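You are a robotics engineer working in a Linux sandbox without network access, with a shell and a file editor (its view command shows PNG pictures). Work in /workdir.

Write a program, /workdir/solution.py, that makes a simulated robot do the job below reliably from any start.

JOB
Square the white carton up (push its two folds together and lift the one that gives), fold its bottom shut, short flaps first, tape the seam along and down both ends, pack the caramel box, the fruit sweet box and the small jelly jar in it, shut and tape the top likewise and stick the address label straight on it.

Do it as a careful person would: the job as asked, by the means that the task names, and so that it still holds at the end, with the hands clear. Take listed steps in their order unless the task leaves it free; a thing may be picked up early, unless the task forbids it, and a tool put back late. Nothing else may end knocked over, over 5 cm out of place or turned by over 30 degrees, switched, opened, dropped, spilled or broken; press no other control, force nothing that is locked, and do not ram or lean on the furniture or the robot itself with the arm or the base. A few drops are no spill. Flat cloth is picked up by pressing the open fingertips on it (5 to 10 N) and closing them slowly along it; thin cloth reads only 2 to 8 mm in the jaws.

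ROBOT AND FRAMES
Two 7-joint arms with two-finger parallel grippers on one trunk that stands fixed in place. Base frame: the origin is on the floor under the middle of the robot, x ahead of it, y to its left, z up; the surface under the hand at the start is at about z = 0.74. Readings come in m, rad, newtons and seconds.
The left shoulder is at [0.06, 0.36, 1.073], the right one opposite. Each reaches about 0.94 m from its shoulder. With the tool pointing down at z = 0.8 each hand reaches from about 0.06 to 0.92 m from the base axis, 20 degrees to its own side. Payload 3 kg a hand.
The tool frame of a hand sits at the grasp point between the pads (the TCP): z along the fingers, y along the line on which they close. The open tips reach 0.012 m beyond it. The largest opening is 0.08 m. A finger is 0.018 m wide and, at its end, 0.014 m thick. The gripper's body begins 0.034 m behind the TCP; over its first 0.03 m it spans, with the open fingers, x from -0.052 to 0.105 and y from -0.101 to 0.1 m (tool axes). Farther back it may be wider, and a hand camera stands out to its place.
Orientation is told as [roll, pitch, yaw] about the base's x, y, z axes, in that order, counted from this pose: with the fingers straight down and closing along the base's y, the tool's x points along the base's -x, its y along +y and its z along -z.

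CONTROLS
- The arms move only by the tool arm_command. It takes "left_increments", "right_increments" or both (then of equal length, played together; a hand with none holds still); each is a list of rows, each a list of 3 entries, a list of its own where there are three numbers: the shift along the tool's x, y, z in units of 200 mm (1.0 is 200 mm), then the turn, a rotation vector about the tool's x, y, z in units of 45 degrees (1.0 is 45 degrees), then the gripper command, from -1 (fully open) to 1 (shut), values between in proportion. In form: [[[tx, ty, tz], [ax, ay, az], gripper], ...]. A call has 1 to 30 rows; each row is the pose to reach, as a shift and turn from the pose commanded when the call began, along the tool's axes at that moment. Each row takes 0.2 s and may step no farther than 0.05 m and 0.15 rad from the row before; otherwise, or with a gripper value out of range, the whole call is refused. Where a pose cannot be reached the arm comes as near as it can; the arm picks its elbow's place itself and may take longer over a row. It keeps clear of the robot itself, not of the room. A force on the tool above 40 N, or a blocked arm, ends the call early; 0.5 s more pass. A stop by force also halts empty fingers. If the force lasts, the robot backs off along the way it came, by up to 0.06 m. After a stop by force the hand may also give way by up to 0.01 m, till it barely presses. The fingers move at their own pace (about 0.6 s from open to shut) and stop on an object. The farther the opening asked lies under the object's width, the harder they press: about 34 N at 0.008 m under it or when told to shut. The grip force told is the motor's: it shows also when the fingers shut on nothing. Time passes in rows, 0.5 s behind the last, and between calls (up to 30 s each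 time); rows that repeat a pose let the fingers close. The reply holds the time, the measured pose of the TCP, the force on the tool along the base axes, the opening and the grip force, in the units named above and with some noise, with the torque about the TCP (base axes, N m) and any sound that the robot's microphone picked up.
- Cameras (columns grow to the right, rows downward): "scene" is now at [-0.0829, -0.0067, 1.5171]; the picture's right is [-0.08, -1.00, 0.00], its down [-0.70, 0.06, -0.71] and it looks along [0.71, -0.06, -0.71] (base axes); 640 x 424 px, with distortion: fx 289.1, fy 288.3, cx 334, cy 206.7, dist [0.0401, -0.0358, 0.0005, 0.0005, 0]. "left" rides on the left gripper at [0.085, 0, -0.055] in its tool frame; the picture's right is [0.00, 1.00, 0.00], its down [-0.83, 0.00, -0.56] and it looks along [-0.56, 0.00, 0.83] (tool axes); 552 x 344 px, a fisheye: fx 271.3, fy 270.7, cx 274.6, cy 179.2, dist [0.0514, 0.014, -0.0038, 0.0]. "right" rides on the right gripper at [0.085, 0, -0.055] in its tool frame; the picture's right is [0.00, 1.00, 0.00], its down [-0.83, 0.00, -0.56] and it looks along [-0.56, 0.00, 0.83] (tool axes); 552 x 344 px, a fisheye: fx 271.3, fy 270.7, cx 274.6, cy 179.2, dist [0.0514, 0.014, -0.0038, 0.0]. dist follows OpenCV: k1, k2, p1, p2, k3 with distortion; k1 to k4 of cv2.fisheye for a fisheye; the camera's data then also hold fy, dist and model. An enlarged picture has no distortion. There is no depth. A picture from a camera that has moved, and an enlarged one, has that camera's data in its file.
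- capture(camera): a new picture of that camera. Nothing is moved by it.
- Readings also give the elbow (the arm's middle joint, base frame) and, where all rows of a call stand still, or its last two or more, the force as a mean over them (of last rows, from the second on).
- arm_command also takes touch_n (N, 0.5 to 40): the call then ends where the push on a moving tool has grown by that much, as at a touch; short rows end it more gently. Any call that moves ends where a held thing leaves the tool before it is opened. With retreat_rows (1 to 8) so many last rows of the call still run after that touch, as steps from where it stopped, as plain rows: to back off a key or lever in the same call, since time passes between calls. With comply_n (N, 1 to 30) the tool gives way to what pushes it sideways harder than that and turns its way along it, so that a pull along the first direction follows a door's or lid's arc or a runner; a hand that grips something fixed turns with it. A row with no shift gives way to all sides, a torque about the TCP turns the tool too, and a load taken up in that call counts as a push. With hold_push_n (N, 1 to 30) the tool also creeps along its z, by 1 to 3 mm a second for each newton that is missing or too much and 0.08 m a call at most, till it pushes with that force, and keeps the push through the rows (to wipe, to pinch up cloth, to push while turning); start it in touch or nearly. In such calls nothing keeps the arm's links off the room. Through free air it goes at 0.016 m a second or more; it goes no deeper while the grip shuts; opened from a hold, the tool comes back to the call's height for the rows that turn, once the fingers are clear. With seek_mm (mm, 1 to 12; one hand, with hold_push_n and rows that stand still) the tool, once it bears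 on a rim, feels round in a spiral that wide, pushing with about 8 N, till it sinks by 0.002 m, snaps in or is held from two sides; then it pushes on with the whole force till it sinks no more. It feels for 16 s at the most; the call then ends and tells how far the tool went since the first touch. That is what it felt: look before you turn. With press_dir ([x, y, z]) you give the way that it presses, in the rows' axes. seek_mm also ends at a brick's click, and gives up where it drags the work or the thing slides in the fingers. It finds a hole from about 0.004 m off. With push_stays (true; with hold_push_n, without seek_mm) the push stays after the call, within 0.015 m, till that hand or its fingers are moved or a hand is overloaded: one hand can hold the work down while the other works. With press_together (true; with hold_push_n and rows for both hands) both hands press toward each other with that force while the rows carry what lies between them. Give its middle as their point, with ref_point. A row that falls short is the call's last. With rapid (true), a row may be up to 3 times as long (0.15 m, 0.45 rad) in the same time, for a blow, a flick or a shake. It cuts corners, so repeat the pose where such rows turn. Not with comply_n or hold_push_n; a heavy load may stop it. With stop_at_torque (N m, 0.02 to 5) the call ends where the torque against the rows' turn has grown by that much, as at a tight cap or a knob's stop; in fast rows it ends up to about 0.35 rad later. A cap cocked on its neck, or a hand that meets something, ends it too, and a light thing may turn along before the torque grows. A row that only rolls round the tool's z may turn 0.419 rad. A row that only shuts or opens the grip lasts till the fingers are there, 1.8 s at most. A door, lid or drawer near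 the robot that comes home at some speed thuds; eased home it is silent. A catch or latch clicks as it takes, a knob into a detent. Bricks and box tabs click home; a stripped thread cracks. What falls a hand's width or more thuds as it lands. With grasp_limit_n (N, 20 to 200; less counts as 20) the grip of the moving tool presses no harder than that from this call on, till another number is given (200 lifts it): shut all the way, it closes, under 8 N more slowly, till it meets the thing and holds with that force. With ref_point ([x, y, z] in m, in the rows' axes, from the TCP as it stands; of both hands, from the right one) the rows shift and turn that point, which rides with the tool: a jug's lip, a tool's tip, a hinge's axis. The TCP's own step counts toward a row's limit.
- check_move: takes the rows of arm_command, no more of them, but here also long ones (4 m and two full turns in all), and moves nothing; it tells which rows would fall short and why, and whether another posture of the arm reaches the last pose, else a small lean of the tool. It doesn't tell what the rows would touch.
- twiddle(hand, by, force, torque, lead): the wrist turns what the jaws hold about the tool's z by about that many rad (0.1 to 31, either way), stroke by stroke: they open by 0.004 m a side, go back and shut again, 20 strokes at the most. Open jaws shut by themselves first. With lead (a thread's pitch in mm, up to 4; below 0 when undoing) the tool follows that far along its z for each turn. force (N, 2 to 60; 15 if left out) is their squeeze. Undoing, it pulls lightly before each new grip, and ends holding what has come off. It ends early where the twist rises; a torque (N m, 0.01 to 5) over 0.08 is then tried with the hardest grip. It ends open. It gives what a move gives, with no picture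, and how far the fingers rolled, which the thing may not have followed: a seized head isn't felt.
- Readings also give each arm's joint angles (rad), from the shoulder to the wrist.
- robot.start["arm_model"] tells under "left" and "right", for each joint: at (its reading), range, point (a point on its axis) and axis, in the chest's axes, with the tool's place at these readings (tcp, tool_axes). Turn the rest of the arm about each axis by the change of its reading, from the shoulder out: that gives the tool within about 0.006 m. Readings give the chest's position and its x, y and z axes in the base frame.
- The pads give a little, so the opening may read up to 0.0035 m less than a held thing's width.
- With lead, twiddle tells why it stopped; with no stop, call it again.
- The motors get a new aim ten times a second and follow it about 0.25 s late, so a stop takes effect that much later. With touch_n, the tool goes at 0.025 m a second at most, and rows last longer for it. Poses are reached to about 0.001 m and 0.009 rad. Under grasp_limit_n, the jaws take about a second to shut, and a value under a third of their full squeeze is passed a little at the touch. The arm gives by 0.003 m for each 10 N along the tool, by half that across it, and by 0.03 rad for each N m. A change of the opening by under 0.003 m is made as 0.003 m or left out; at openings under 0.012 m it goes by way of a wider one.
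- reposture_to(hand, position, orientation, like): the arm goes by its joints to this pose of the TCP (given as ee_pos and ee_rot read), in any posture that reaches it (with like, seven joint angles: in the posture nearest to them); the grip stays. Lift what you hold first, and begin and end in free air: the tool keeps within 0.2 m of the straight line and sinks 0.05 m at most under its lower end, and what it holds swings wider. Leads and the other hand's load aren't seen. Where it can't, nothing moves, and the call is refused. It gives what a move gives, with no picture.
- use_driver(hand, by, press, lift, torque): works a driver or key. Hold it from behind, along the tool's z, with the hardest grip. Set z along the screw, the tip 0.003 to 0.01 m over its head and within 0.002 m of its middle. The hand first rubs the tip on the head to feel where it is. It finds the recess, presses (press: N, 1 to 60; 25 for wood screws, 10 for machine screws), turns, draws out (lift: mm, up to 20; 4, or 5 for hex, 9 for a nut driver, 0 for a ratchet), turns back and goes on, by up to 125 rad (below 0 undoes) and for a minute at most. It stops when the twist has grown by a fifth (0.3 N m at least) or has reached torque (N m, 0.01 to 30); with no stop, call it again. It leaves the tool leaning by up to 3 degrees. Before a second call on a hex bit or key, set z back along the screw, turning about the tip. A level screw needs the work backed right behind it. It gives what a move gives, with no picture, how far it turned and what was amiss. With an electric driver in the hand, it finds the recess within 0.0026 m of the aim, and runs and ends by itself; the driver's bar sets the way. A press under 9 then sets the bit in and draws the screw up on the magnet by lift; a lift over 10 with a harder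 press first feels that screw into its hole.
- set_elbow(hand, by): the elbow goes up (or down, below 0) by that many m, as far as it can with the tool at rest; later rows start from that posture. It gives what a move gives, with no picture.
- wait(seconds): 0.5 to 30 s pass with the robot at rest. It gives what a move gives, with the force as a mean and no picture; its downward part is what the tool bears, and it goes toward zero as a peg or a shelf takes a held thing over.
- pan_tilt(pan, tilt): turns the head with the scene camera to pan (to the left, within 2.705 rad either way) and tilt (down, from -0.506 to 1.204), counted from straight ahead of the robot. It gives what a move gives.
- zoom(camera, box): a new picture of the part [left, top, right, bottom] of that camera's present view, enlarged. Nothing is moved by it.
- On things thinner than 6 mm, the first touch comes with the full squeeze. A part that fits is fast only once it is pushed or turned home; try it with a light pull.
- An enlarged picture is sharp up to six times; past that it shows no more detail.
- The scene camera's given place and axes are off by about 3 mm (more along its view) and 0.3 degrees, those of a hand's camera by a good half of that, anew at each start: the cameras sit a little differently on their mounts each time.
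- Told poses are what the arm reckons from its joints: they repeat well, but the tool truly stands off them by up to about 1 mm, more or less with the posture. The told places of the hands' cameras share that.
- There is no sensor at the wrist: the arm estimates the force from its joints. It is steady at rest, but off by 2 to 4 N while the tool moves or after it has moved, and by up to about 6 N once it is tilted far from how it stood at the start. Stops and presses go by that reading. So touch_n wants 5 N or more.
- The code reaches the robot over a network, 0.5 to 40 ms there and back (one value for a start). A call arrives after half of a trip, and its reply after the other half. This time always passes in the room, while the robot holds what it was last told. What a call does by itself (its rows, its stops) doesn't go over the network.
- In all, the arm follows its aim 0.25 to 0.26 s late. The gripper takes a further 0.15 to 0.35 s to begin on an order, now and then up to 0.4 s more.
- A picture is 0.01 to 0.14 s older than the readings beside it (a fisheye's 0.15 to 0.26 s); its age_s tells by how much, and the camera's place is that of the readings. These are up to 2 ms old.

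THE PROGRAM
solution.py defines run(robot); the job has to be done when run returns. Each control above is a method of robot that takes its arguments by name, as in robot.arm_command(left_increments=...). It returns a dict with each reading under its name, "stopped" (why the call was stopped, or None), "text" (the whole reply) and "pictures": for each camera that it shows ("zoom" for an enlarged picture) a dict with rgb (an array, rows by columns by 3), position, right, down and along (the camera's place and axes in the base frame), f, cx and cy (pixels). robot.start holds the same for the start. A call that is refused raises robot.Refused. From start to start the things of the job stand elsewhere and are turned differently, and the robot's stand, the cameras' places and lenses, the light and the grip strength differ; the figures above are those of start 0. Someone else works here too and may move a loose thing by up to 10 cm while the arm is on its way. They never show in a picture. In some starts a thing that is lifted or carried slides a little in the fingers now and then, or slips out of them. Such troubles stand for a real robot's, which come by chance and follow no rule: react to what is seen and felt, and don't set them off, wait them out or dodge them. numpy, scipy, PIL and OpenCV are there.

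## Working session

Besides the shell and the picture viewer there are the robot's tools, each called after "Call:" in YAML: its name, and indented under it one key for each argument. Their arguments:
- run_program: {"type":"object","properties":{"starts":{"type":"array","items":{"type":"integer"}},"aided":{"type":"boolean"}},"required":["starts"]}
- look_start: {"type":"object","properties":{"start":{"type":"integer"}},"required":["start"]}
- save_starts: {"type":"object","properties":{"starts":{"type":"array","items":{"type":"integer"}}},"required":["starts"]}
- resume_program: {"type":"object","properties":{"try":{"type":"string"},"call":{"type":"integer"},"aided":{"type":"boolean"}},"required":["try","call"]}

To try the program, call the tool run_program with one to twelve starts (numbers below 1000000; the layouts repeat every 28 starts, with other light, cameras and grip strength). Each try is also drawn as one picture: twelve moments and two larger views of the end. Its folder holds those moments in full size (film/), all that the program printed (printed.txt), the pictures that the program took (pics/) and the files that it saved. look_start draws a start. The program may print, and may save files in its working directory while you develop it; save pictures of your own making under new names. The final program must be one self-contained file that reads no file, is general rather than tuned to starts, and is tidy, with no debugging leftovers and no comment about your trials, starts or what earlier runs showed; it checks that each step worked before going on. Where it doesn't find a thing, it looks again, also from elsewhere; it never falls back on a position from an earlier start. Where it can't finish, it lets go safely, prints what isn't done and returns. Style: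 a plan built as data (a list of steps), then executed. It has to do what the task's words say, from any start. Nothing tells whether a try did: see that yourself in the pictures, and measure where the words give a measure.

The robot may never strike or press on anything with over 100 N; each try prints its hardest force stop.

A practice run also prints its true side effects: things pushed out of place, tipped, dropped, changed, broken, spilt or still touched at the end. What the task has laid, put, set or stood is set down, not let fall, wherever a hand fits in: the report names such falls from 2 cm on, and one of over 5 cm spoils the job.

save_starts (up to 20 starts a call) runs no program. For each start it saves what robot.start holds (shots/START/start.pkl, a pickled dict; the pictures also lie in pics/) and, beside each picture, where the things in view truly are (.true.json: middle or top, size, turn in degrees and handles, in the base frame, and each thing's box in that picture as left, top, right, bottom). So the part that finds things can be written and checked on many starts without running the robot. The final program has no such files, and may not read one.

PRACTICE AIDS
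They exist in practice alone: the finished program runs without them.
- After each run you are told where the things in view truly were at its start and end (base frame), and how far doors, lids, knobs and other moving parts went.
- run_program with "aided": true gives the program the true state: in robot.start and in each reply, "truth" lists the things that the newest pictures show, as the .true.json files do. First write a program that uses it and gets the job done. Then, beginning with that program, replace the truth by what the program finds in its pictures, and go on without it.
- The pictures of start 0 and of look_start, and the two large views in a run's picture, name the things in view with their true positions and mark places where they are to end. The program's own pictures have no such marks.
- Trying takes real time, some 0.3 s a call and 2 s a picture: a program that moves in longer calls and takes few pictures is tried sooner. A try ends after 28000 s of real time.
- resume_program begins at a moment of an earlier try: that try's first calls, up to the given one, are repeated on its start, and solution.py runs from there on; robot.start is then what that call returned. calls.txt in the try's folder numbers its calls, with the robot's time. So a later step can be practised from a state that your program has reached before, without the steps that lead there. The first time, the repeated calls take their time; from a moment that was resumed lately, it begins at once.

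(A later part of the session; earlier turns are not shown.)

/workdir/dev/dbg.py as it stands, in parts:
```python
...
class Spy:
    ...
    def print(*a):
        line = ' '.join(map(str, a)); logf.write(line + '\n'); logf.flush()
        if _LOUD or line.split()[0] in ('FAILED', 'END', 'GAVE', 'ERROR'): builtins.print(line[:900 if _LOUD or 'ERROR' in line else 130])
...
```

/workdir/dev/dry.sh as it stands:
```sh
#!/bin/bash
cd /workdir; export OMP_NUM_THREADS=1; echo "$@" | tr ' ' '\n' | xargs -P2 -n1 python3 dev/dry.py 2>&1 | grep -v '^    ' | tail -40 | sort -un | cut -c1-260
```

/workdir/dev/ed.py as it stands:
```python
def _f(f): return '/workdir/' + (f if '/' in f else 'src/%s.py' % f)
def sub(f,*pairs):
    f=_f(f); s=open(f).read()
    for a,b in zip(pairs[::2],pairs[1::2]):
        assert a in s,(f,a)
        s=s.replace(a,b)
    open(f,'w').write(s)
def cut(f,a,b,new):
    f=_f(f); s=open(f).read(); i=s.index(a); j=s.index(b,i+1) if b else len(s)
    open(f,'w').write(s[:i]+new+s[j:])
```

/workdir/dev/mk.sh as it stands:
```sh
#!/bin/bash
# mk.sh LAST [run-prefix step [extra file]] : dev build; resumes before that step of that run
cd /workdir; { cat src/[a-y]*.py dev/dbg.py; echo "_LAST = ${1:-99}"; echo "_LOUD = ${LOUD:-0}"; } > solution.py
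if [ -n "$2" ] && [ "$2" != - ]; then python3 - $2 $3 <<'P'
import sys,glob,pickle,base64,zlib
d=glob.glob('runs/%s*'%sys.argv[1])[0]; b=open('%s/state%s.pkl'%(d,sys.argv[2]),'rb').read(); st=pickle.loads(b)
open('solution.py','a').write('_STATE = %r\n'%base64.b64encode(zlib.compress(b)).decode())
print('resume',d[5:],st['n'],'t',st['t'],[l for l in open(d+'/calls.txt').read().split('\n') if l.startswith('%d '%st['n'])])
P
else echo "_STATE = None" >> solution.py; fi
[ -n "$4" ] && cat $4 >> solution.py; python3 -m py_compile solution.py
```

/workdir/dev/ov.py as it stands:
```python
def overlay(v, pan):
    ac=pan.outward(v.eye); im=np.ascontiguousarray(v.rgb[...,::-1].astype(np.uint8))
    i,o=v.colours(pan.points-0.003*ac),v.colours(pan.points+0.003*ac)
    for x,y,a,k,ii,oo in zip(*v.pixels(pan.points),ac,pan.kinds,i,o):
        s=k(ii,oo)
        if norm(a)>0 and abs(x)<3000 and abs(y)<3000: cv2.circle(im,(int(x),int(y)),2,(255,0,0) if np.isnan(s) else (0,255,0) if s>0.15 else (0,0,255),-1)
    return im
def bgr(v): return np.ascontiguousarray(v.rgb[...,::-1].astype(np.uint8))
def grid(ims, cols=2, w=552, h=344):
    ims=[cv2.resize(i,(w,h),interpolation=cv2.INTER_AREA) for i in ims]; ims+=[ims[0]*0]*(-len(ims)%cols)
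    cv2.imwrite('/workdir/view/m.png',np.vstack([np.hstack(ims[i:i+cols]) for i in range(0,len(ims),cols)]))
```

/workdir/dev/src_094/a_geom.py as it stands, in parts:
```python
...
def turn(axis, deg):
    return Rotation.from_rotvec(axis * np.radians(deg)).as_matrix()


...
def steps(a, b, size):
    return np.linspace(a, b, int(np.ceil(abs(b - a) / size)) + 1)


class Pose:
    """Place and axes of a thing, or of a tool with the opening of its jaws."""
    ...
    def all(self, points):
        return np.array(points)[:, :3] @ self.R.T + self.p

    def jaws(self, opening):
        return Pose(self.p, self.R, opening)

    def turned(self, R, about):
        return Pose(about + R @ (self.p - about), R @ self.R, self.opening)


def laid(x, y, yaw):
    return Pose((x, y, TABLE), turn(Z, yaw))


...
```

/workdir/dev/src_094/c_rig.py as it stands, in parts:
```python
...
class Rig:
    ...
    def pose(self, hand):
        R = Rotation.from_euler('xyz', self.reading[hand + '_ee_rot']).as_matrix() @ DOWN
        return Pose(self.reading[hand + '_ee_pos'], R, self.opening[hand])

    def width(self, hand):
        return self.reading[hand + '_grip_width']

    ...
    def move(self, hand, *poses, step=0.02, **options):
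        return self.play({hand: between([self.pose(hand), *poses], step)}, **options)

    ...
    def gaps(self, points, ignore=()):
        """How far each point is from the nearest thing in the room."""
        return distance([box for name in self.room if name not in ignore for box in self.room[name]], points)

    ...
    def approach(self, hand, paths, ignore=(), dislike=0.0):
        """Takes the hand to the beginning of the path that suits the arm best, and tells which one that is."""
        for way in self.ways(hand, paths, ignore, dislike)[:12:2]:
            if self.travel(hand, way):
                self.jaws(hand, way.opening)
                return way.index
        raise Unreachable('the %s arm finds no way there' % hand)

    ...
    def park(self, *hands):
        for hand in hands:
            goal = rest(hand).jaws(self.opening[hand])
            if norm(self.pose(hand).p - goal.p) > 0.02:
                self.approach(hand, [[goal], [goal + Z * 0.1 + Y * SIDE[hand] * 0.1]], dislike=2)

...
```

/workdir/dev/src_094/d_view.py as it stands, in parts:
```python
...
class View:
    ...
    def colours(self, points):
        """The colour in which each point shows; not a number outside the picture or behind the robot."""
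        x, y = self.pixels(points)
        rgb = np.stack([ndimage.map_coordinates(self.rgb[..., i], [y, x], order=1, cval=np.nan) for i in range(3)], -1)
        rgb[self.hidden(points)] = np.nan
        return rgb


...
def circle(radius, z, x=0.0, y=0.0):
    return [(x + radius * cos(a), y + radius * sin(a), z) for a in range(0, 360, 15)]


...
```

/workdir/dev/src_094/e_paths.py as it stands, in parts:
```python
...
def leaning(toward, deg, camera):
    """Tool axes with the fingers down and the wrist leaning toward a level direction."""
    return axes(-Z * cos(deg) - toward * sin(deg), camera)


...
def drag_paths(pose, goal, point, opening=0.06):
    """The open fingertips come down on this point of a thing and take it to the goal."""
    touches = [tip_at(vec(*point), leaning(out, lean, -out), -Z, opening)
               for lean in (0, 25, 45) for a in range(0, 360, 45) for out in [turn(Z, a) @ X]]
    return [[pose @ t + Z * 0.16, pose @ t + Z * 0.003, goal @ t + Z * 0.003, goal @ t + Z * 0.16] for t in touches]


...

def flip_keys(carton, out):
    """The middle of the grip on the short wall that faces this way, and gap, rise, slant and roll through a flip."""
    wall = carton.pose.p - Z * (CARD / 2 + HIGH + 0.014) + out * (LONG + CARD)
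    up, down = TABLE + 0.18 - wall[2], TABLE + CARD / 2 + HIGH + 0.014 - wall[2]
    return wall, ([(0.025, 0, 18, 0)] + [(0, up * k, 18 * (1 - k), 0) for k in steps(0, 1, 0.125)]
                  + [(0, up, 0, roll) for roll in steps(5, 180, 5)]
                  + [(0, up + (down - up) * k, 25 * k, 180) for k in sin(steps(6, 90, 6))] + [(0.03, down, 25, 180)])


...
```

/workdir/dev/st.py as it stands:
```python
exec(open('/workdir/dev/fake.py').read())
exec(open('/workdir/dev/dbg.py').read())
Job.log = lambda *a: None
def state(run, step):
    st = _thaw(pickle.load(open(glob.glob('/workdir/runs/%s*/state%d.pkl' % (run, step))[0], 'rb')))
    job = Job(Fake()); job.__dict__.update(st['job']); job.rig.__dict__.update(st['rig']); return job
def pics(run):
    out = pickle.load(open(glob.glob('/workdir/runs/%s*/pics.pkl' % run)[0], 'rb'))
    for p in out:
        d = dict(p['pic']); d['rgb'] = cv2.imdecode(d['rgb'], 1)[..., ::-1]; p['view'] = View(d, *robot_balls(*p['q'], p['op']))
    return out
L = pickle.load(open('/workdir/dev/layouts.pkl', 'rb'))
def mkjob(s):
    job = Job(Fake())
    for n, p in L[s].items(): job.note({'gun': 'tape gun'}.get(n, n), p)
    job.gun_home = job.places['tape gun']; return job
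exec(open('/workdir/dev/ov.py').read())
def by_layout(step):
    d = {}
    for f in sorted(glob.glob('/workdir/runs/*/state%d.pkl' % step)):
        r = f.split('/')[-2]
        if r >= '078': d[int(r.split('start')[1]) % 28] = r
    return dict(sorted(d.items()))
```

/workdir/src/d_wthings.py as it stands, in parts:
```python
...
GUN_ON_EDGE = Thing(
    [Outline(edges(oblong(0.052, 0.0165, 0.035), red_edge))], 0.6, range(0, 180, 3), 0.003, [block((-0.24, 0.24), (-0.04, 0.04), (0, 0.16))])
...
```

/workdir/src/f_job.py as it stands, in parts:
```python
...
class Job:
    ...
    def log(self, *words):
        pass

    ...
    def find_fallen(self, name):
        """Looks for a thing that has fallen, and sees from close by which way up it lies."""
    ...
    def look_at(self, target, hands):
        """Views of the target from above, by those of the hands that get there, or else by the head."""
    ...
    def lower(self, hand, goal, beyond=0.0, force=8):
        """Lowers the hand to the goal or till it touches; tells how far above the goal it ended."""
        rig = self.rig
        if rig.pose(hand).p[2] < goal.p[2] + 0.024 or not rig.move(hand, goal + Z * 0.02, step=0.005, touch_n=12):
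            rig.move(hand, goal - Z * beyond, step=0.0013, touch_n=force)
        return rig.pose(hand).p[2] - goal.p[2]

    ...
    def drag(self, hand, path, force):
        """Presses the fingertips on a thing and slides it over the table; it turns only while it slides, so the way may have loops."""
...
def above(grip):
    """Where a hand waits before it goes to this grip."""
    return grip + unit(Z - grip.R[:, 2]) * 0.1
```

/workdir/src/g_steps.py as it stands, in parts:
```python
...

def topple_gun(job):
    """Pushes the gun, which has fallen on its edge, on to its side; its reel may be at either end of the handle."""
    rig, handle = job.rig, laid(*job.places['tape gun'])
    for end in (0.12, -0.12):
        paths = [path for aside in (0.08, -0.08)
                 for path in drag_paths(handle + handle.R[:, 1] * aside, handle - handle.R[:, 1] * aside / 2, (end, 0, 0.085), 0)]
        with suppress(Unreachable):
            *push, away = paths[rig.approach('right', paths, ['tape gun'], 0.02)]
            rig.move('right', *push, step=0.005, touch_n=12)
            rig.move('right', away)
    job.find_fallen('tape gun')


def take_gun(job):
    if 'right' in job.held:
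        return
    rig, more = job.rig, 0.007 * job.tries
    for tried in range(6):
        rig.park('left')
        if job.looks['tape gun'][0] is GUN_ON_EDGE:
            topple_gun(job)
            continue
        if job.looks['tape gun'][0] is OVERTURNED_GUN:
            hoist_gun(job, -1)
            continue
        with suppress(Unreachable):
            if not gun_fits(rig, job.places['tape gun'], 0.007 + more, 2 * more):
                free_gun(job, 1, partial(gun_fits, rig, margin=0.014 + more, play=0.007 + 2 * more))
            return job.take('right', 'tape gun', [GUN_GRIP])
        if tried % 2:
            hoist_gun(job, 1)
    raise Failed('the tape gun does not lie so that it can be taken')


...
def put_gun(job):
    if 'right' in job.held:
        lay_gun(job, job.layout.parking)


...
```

```bash
cd /workdir && export OMP_NUM_THREADS=1 && head -30 runs/095_start84/log.txt | cut -c1-160; cat > /tmp/a.py <<'E'
exec(open('/workdir/dev/st.py').read())
P=pics('095_start84')
Q=[p for p in P if p['cam']=='right'][:12]
print([p['n'] for p in Q])
im=[bgr(p['view']) if 'bgr' in globals() else None for p in Q]
grid([im[i] for i in (0,3,5,6)],2)
E
grep -n "def bgr" -A3 dev/*.py; grep -n "def grid" -A6 dev/*.py; python3 /tmp/a.py
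```

```text
  find tape gun [  0.665  -0.032 122.217] 0.53 0.54 ERR -19,345/-66.8
  find tape gun [  0.61   -0.217 111.697] 0.43 0.43 ERR -74,160/-77.3
  find tape gun [ 0.671 -0.305 -4.245] 0.35 0.67 ERR -13,72/-13.2
  find tape gun [  0.586  -0.062 119.446] 0.39 0.35 ERR -98,315/-69.6
  find tape gun [ 0.684 -0.393 11.333] 0.51 0.40 ERR 0,-16/2.3
  find tape gun [  0.609  -0.218 111.564] 0.44 0.43 ERR -75,159/-77.4
  find tape gun [ 0.669 -0.305 -3.921] 0.33 0.67 ERR -15,72/-12.9
  find tape gun [  0.589  -0.069 119.502] 0.39 0.36 ERR -95,308/-69.5
  find tape gun [ 0.684 -0.395 10.828] 0.50 0.47 ERR 0,-18/1.8
  find tape gun [   0.64    -0.432 -164.47 ] 0.40 0.33 ERR -44,-55/6.5
  find tape gun [ 0.628 -0.38   5.143] 0.86 0.50 ERR -56,-3/-3.9
  find tape gun [  0.587  -0.315 170.237] 0.59 0.88 ERR -97,62/-18.8
  find tape gun [ 0.585 -0.34  -2.433] 0.88 0.94 ERR -99,37/-11.4
  find tape gun [ 0.573 -0.4    8.771] 0.89 0.85 ERR -111,-23/-0.2
  find tape gun [ 0.578 -0.402  9.191] 0.87 0.85 ERR -106,-25/0.2
  !MOVED #517 red tape gun [ 0.687 -0.396  0.786] [0.687, -0.359, 0.786] 7.0 90
  find tape gun [ 0.696 -0.329  3.588] 0.54 0.55 ERR 9,30/-3.4
  find tape gun [ 0.689 -0.362  2.378] 0.45 0.30 ERR 2,-3/-4.6
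  find tape gun [  0.61   -0.218 111.362] 0.44 0.45 ERR -77,141/-75.6
  find tape gun [ 0.673 -0.287 -5.094] 0.37 0.69 ERR -14,72/-12.1
  find tape gun [  0.589  -0.069 119.477] 0.39 0.38 ERR -98,290/-67.5
  find tape gun [ 0.69  -0.375  8.382] 0.58 0.52 ERR 3,-16/1.4
  find tape gun [   0.663   -0.41  -165.685] 0.49 0.45 ERR -24,-51/7.3
  find tape gun [ 0.681 -0.372  9.235] 0.50 0.35 ERR -6,-13/2.2
  find tape gun [ 0.63  -0.352  2.379] 0.86 0.59 ERR -57,7/-4.6
  find tape gun [  0.576  -0.313 122.801] 0.54 0.76 ERR -111,46/-64.2
  find tape gun [  0.59   -0.313 175.322] 0.89 1.00 ERR -97,46/-11.7
  find tape gun [ 0.577 -0.378  6.97 ] 0.89 0.88 ERR -110,-19/-0.0
  find tape gun [ 0.575 -0.382  7.006] 0.86 0.85 ERR -112,-23/0.0
  !MOVED #575 red tape gun [ 0.687 -0.359  0.786] [0.69, -0.395, 0.786] -4.0 92
dev/ov.py:8:def bgr(v): return np.ascontiguousarray(v.rgb[...,::-1].astype(np.uint8))
dev/ov.py-9-def grid(ims, cols=2, w=552, h=344):
dev/ov.py-10-    ims=[cv2.resize(i,(w,h),interpolation=cv2.INTER_AREA) for i in ims]; ims+=[ims[0]*0]*(-len(ims)%cols)
dev/ov.py-11-    cv2.imwrite('/workdir/view/m.png',np.vstack([np.hstack(ims[i:i+cols]) for i in range(0,len(ims),cols)]))
dev/ov.py:9:def grid(ims, cols=2, w=552, h=344):
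dev/ov.py-10-    ims=[cv2.resize(i,(w,h),interpolation=cv2.INTER_AREA) for i in ims]; ims+=[ims[0]*0]*(-len(ims)%cols)
dev/ov.py-11-    cv2.imwrite('/workdir/view/m.png',np.vstack([np.hstack(ims[i:i+cols]) for i in range(0,len(ims),cols)]))
[469, 471, 484, 486, 488, 505, 509, 530, 541, 543, 545, 547]
```

View /workdir/view/m.png

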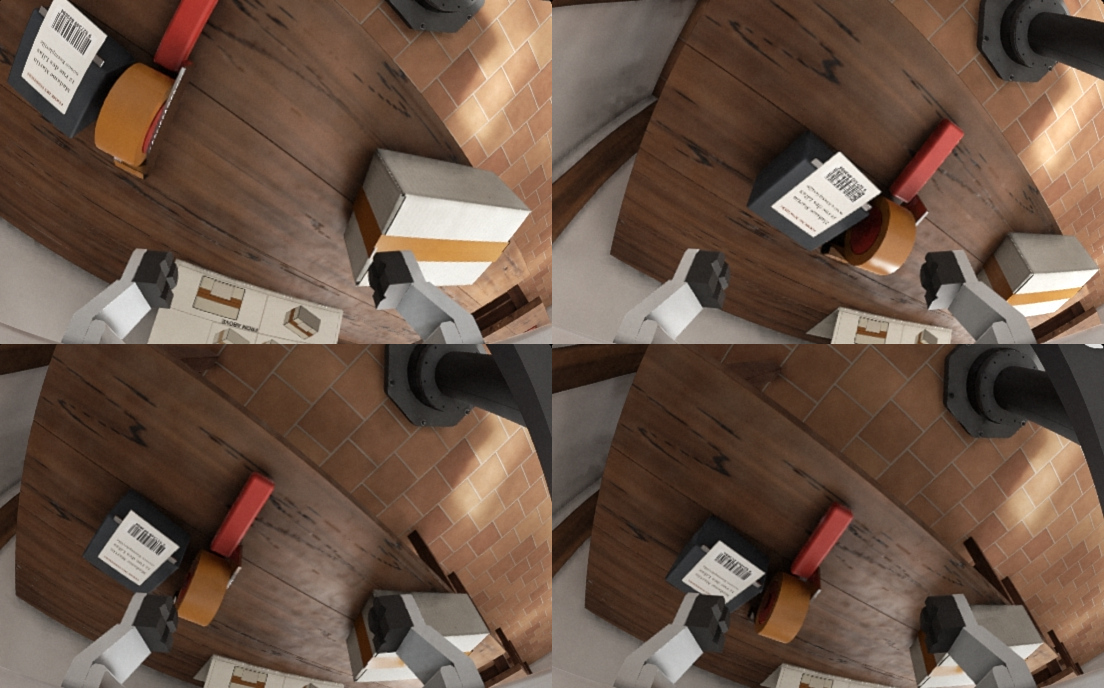

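```bash
cd /workdir && export OMP_NUM_THREADS=1 && python3 - <<'E'
exec(open('/workdir/dev/ed.py').read())
cut('g_steps','def topple_gun','def take_gun','''def topple_gun(job):
    """Draws the gun, which has fallen on its edge, over by the top of its roll, to the side with more room."""
    rig, handle = job.rig, laid(*job.places['tape gun'])
    view = job.look_at(handle.p, ['right'])[0]
    ends = [handle @ Pose((along, 0, 0.06), np.eye(3)) for along in (0.127, -0.127)]
    roll = max(ends, key=lambda end: np.nansum(view.colours(end.all(circle(0.015, 0))) @ (1, 0, -1)))
    aside = max(roll.R[:, 1], -roll.R[:, 1], key=lambda way: rig.gaps(roll.p + 0.08 * way, ['table', 'tape gun']))
    paths = drag_paths(roll, roll + 0.08 * aside, (0, 0, 0.052), 0)
    job.drag('right', paths[rig.approach('right', paths, ['tape gun'], 0.02)], 6)
    job.find_fallen('tape gun')


''')
sub('g_steps',"    roll = max(ends","    reel = max(ends","max(roll.R[:, 1], -roll.R[:, 1], key=lambda way: rig.gaps(roll.p","max(reel.R[:, 1], -reel.R[:, 1], key=lambda way: rig.gaps(reel.p","drag_paths(roll, roll +","drag_paths(reel, reel +","top of its roll","top of its reel")
E
sed -n '/^class Pose/,/^def between/p' src/a_geom.py; sed -n '/^def distance/,$p' src/a_geom.py
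cat > /tmp/x2.py <<'E'
def extra(job):
    rig=job.rig; job.held={}; rig.load={'left':[],'right':[]}
    job.find_fallen('tape gun')
    rig.park('left')
    topple_gun(job)
    if job.looks['tape gun'][0] is GUN_ON_EDGE: return
    take_gun(job)
    put_gun(job)
E
dev/mk.sh 0 092_start84 24 /tmp/x2.py
```

```text
class Pose:
    """Place and axes of a thing, or of a tool with the opening of its jaws."""

    def __init__(self, p, R, opening=0.0):
        self.p, self.R, self.opening = np.array(p, float), R, opening

    def __add__(self, shift):
        return Pose(self.p + shift, self.R, self.opening)

    def __sub__(self, shift):
        return Pose(self.p - shift, self.R, self.opening)

    def __matmul__(self, inner):
        return Pose(self.p + self.R @ inner.p, self.R @ inner.R, inner.opening)

    def inverse(self):
        return Pose(-self.p @ self.R, self.R.T)

    def at(self, *local):
        return self.p + self.R @ vec(*local)

    def all(self, points):
        return np.array(points)[:, :3] @ self.R.T + self.p

    def jaws(self, opening):
        return Pose(self.p, self.R, opening)

    def turned(self, R, about):
        return Pose(about + R @ (self.p - about), R @ self.R, self.opening)


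def laid(x, y, yaw):
    return Pose((x, y, TABLE), turn(Z, yaw))


def place_of(pose):
    return vec(*pose.p[:2], heading(pose.R[:, 0]))


def between(poses, step=0.03, angle=0.12):
def distance(boxes, points):
    """How far each point is from the nearest of the boxes."""
    R = np.float32([box.R for box in boxes]).transpose(2, 0, 1)
    middle, half = np.float32([(box.c @ box.R, box.half) for box in boxes]).transpose(1, 2, 0)[..., None]
    d = np.abs(R @ np.float32(points).reshape(-1, 3).T - middle) - half
    return (np.sqrt((np.maximum(d, 0) ** 2).sum(0)) + np.minimum(d.max(0), 0)).min(0).reshape(points.shape[:-1])


def apart(a, a_radii, b, b_radii):
    """The least gap between two sets of balls, for each row of their middles."""
    squares = np.einsum('nki,nki->nk', a, a)[:, :, None] + np.einsum('nki,nki->nk', b, b)[:, None] - 2 * a @ b.transpose(0, 2, 1)
    return (np.sqrt(np.abs(squares)) - (a_radii[:, None] + b_radii)).min((1, 2))


resume 092_start84 453 t 1014.9 ['453 1014.9 s arm_command']
```

Call:
resume_program:
  try: "092_start84"
  call: 453
  aided: true

```text
start 84: the program ran to its end; ended at 1169 s after 106 calls; force stops 0; side effects: none; picture: runs/096_start84/film.png
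truly, at the start (base frame, m): white carton middle [0.647, 0.03, 0.742], turned -77.0 degrees; caramel box middle [0.574, 0.294, 0.757], turned -132.0 degrees; white carton inside top [0.601, 0.019, 0.828], turned -77.0 degrees; fruit sweet box middle [0.681, 0.316, 0.755], turned -108.0 degrees; small jelly jar middle [0.833, 0.338, 0.769], turned -159.0 degrees; address label middle [0.706, -0.485, 0.815], turned -97.0 degrees; white carton back bottom flap middle [0.59, -0.157, 0.752], turned to 0.0 degrees (shut 90.0, open 0.0); white carton right bottom flap middle [0.602, -0.191, 0.745], turned to -0.0 degrees (shut 90.0, open 0.0); white carton back wall middle [0.684, -0.136, 0.752], turned to 178.0 degrees (shut 90.0, open 0.0); red tape gun middle [0.697, -0.328, 0.769], turned 4.0 degrees; white carton back top flap middle [0.778, -0.115, 0.752], turned to 0.0 degrees (shut 90.0, open 0.0); white carton left wall middle [0.639, 0.064, 0.749], turned to 2.0 degrees (shut 90.0, open 0.0); white carton left bottom flap middle [0.549, 0.044, 0.749], turned to 0.0 degrees (shut 90.0, open 0.0); white carton front bottom flap middle [0.553, 0.009, 0.742], turned to 0.0 degrees (shut 90.0, open 0.0); white carton left top flap middle [0.729, 0.084, 0.749], turned to 0.0 degrees (shut 90.0, open 0.0); label feeder middle [0.732, -0.488, 0.777], turned -97.0 degrees
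truly, at the end (base frame, m): white carton middle [0.667, 0.101, 0.795], turned -59.0 degrees; address label middle [0.706, -0.485, 0.815], turned -97.0 degrees; red tape gun middle [0.678, -0.309, 0.786], turned 32.0 degrees; white carton right top flap middle [0.634, -0.015, 0.84], turned to 95.6 degrees (shut 90.0, open 0.0); white carton right wall middle [0.657, -0.051, 0.795], turned to 88.2 degrees (shut 90.0, open 0.0); white carton back top flap middle [0.558, 0.028, 0.848], turned to 90.4 degrees (shut 90.0, open 0.0); white carton back wall middle [0.521, 0.006, 0.795], turned to 91.8 degrees (shut 90.0, open 0.0); label feeder middle [0.732, -0.488, 0.777], turned -97.0 degrees; white carton front top flap middle [0.63, 0.078, 0.848], turned to 90.4 degrees (shut 90.0, open 0.0); white carton back bottom flap middle [0.558, 0.028, 0.742], turned to 90.0 degrees (shut 90.0, open 0.0); white carton left top flap middle [0.554, 0.121, 0.84], turned to 95.5 degrees (shut 90.0, open 0.0)
truly, parts that move: white carton back bottom flap turns from 90 (shut) to 0 (open) degrees: 0 at the start, 0 to 90 on the way, 90 at the end; white carton right bottom flap turns from 90 (shut) to 0 (open) degrees: -0 at the start, -0 to 89.7 on the way, 89.7 at the end; white carton back wall turns from 90 (shut) to 0 (open) degrees: 178 at the start, 91.8 to 178 on the way, 91.8 at the end; white carton back top flap turns from 90 (shut) to 0 (open) degrees: 0 at the start, 0 to 90.4 on the way, 90.4 at the end; white carton left wall turns from 90 (shut) to 0 (open) degrees: 2 at the start, 2 to 88.2 on the way, 88.2 at the end; white carton left bottom flap turns from 90 (shut) to 0 (open) degrees: 0 at the start, 0 to 0 on the way, 0 at the end; white carton front bottom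 flap turns from 90 (shut) to 0 (open) degrees: 0 at the start, 0 to 0 on the way, 0 at the end; white carton left top flap turns from 90 (shut) to 0 (open) degrees: 0 at the start, 0 to 95.5 on the way, 95.5 at the end
END #559 real 169
```

```bash
cd /workdir && export OMP_NUM_THREADS=1 && python3 - <<'E'
exec(open('/workdir/dev/ed.py').read())
cut('g_steps','def topple_gun','def take_gun','''def topple_gun(job):
    """Rolls the gun, which has fallen on its edge, on to its side; the brown tape shows at which end of the handle its head is."""
    rig, place = job.rig, job.places['tape gun']
    view = job.look_at(laid(*place).p, ['right'])[0]
    paths = topple_paths(max(laid(*place), laid(*(place + 180 * Z)),
                             key=lambda handle: np.nansum(view.colours(handle.all(circle(0.015, 0.06, 0.127))) @ (1, 0, -1))))
    _, grip, *rolled, away = paths[rig.approach('right', paths, ['tape gun'], 0.05)]
    job.lower('right', grip)
    rig.jaws('right', 0, grasp_limit_n=20)
    job.log('on edge', rig.width('right'))
    rig.move('right', *rolled, step=0.005, touch_n=15)
    job.log('rolled', rig.width('right'))
    rig.jaws('right', away.opening)
    rig.move('right', away, step=0.005)
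    job.find_fallen('tape gun')


''')
sub('e_paths','''def flip_keys''','''def topple_paths(handle):
    """Grips the handle of the gun that stands on its edge, and rolls it over to either side."""
    def path(lean, roll):
        grip = Pose((-0.01, 0, 0.022), leaning(-X, lean, -X), 0.08)
        rolled = [grip.turned(turn(X, roll * k), grip.p) + Z * 0.055 * k ** 0.5 for k in steps(0, 1, 0.2)]
        return [above(grip) + Z * 0.06, grip, *(pose.jaws(0) for pose in rolled), above(rolled[-1])]

    return [[handle @ pose for pose in path(lean, roll)] for lean in (0, 25, -15, 45) for roll in (55, -55)]


def flip_keys''')
E
dev/mk.sh 0 092_start84 24 /tmp/x2.py
```

```text
resume 092_start84 453 t 1014.9 ['453 1014.9 s arm_command']
```

Call:
resume_program:
  try: "092_start84"
  call: 453
  aided: true

```text
start 84: the program ran to its end; ended at 1256 s after 123 calls; force stops 0; side effects: none; picture: runs/097_start84/film.png
truly, at the start (base frame, m): white carton middle [0.647, 0.03, 0.742], turned -77.0 degrees; caramel box middle [0.574, 0.294, 0.757], turned -132.0 degrees; white carton inside top [0.601, 0.019, 0.828], turned -77.0 degrees; fruit sweet box middle [0.681, 0.316, 0.755], turned -108.0 degrees; small jelly jar middle [0.833, 0.338, 0.769], turned -159.0 degrees; address label middle [0.706, -0.485, 0.815], turned -97.0 degrees; white carton back bottom flap middle [0.59, -0.157, 0.752], turned to 0.0 degrees (shut 90.0, open 0.0); white carton right bottom flap middle [0.602, -0.191, 0.745], turned to -0.0 degrees (shut 90.0, open 0.0); white carton back wall middle [0.684, -0.136, 0.752], turned to 178.0 degrees (shut 90.0, open 0.0); red tape gun middle [0.697, -0.328, 0.769], turned 4.0 degrees; white carton back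 top flap middle [0.778, -0.115, 0.752], turned to 0.0 degrees (shut 90.0, open 0.0); white carton left wall middle [0.639, 0.064, 0.749], turned to 2.0 degrees (shut 90.0, open 0.0); white carton left bottom flap middle [0.549, 0.044, 0.749], turned to 0.0 degrees (shut 90.0, open 0.0); white carton front bottom flap middle [0.553, 0.009, 0.742], turned to 0.0 degrees (shut 90.0, open 0.0); white carton left top flap middle [0.729, 0.084, 0.749], turned to 0.0 degrees (shut 90.0, open 0.0); label feeder middle [0.732, -0.488, 0.777], turned -97.0 degrees
truly, at the end (base frame, m): white carton middle [0.667, 0.101, 0.795], turned -59.0 degrees; small jelly jar middle [0.558, 0.012, 0.774], turned 86.0 degrees; address label middle [0.706, -0.485, 0.815], turned -97.0 degrees; red tape gun middle [0.686, -0.295, 0.769], turned 6.0 degrees; label feeder middle [0.732, -0.489, 0.777], turned -97.0 degrees; white carton right wall middle [0.657, -0.051, 0.795], turned to 88.2 degrees (shut 90.0, open 0.0); white carton right top flap middle [0.634, -0.015, 0.84], turned to 95.6 degrees (shut 90.0, open 0.0); white carton back wall middle [0.521, 0.006, 0.795], turned to 91.8 degrees (shut 90.0, open 0.0); white carton back top flap middle [0.558, 0.028, 0.848], turned to 90.4 degrees (shut 90.0, open 0.0); white carton back bottom flap middle [0.558, 0.028, 0.742], turned to 90.0 degrees (shut 90.0, open 0.0); white carton front top flap middle [0.63, 0.078, 0.848], turned to 90.4 degrees (shut 90.0, open 0.0); white carton left top flap middle [0.554, 0.121, 0.84], turned to 95.5 degrees (shut 90.0, open 0.0)
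truly, parts that move: white carton back bottom flap turns from 90 (shut) to 0 (open) degrees: 0 at the start, 0 to 90 on the way, 90 at the end; white carton right bottom flap turns from 90 (shut) to 0 (open) degrees: -0 at the start, -0 to 89.7 on the way, 89.7 at the end; white carton back wall turns from 90 (shut) to 0 (open) degrees: 178 at the start, 91.8 to 178 on the way, 91.8 at the end; white carton back top flap turns from 90 (shut) to 0 (open) degrees: 0 at the start, 0 to 90.4 on the way, 90.4 at the end; white carton left wall turns from 90 (shut) to 0 (open) degrees: 2 at the start, 2 to 88.2 on the way, 88.2 at the end; white carton left bottom flap turns from 90 (shut) to 0 (open) degrees: 0 at the start, 0 to 0 on the way, 0 at the end; white carton front bottom flap turns from 90 (shut) to 0 (open) degrees: 0 at the start, 0 to 0 on the way, 0 at the end; white carton left top flap turns from 90 (shut) to 0 (open) degrees: 0 at the start, 0 to 95.5 on the way, 95.5 at the end
END #576 real 270
```

```bash
cd /workdir && export OMP_NUM_THREADS=1 && tail -22 runs/097_start84/log.txt | cut -c1-130; dev/mk.sh 99; dev/dry.sh 96 101
```

```text
  find tape gun [ 0.694 -0.32  22.047] 0.81 0.63 ERR 12,8/-2.0
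  find tape gun [ 0.684 -0.324 23.38 ] 0.87 0.66 ERR 4,3/0.4
  find tape gun [ 0.684 -0.323 23.488] 0.87 0.67 ERR 5,2/0.5
#525 grasp 0.022 F [ 0. 2. -1.] [ 1. -2. 0.] rt=96 th=88.2 c=[0.594 0.053 0.795] yaw=-58.8 tilt=0.1
  !MOVED #526 red tape gun [ 0.676 -0.324  0.768] [0.594, -0.361, 0.931] 23.0 110
  !MOVED #527 red tape gun [ 0.594 -0.361  0.931] [0.583, -0.365, 0.959] 23.0 106
  !SLIP #530 red tape gun [-29. -18. 135.] [ 12. -18. 140.] -163.0 109
  !SLIP #531 red tape gun [ 12. -18. 140.] [ 18. -18. 140.] -180.0 106
#531 hanging F [1. 1. 0.] [ 3. -1. -5.]
  !SLIP #533 red tape gun [ 18. -18. 140.] [  0. -18. 142.] 0.0 74
  !SLIP #534 red tape gun [  0. -18. 142.] [ 40. -18. 136.] -1.0 56
  !SLIP #535 red tape gun [ 40. -18. 136.] [105. -18.  96.] 0.0 26
  !SLIP #536 red tape gun [105. -18.  96.] [129. -19.  59.] 0.0 7
  !SLIP #537 red tape gun [129. -19.  59.] [132. -18.  55.] 0.0 5
  !SLIP #538 red tape gun [132. -18.  55.] [135. -18.  45.] 0.0 1
#538 landed F [ 0. 1. -1.] [ 2. -2. -0.] lt=96 rt=96 th=88.2 c=[0.594 0.053 0.795] yaw=-58.7 tilt=0.0
  find tape gun [ 0.681 -0.29   0.833] 0.85 0.68 ERR 7,12/-0.2
  find tape gun [ 0.673 -0.299  0.516] 0.75 0.72 ERR -1,3/-0.5
  find tape gun [ 0.672 -0.297  0.637] 0.74 0.72 ERR -2,5/-0.4
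  find tape gun [ 0.674 -0.301  0.905] 0.84 0.95 ERR -0,1/-0.1
#570 grasp 0.022 F [ 1. 2. -2.] [ 2. -2. 1.] rt=96 th=88.2 c=[0.594 0.053 0.795] yaw=-58.8 tilt=0.1
END #576 real 270
96 (choose wh 73s) J C 12 1.8 12 1.9 #515 166rad 88deg 109s
101 (choose wh 51s) J C F 22 1.8 22 2.2 #460 151rad 72deg 80s
```

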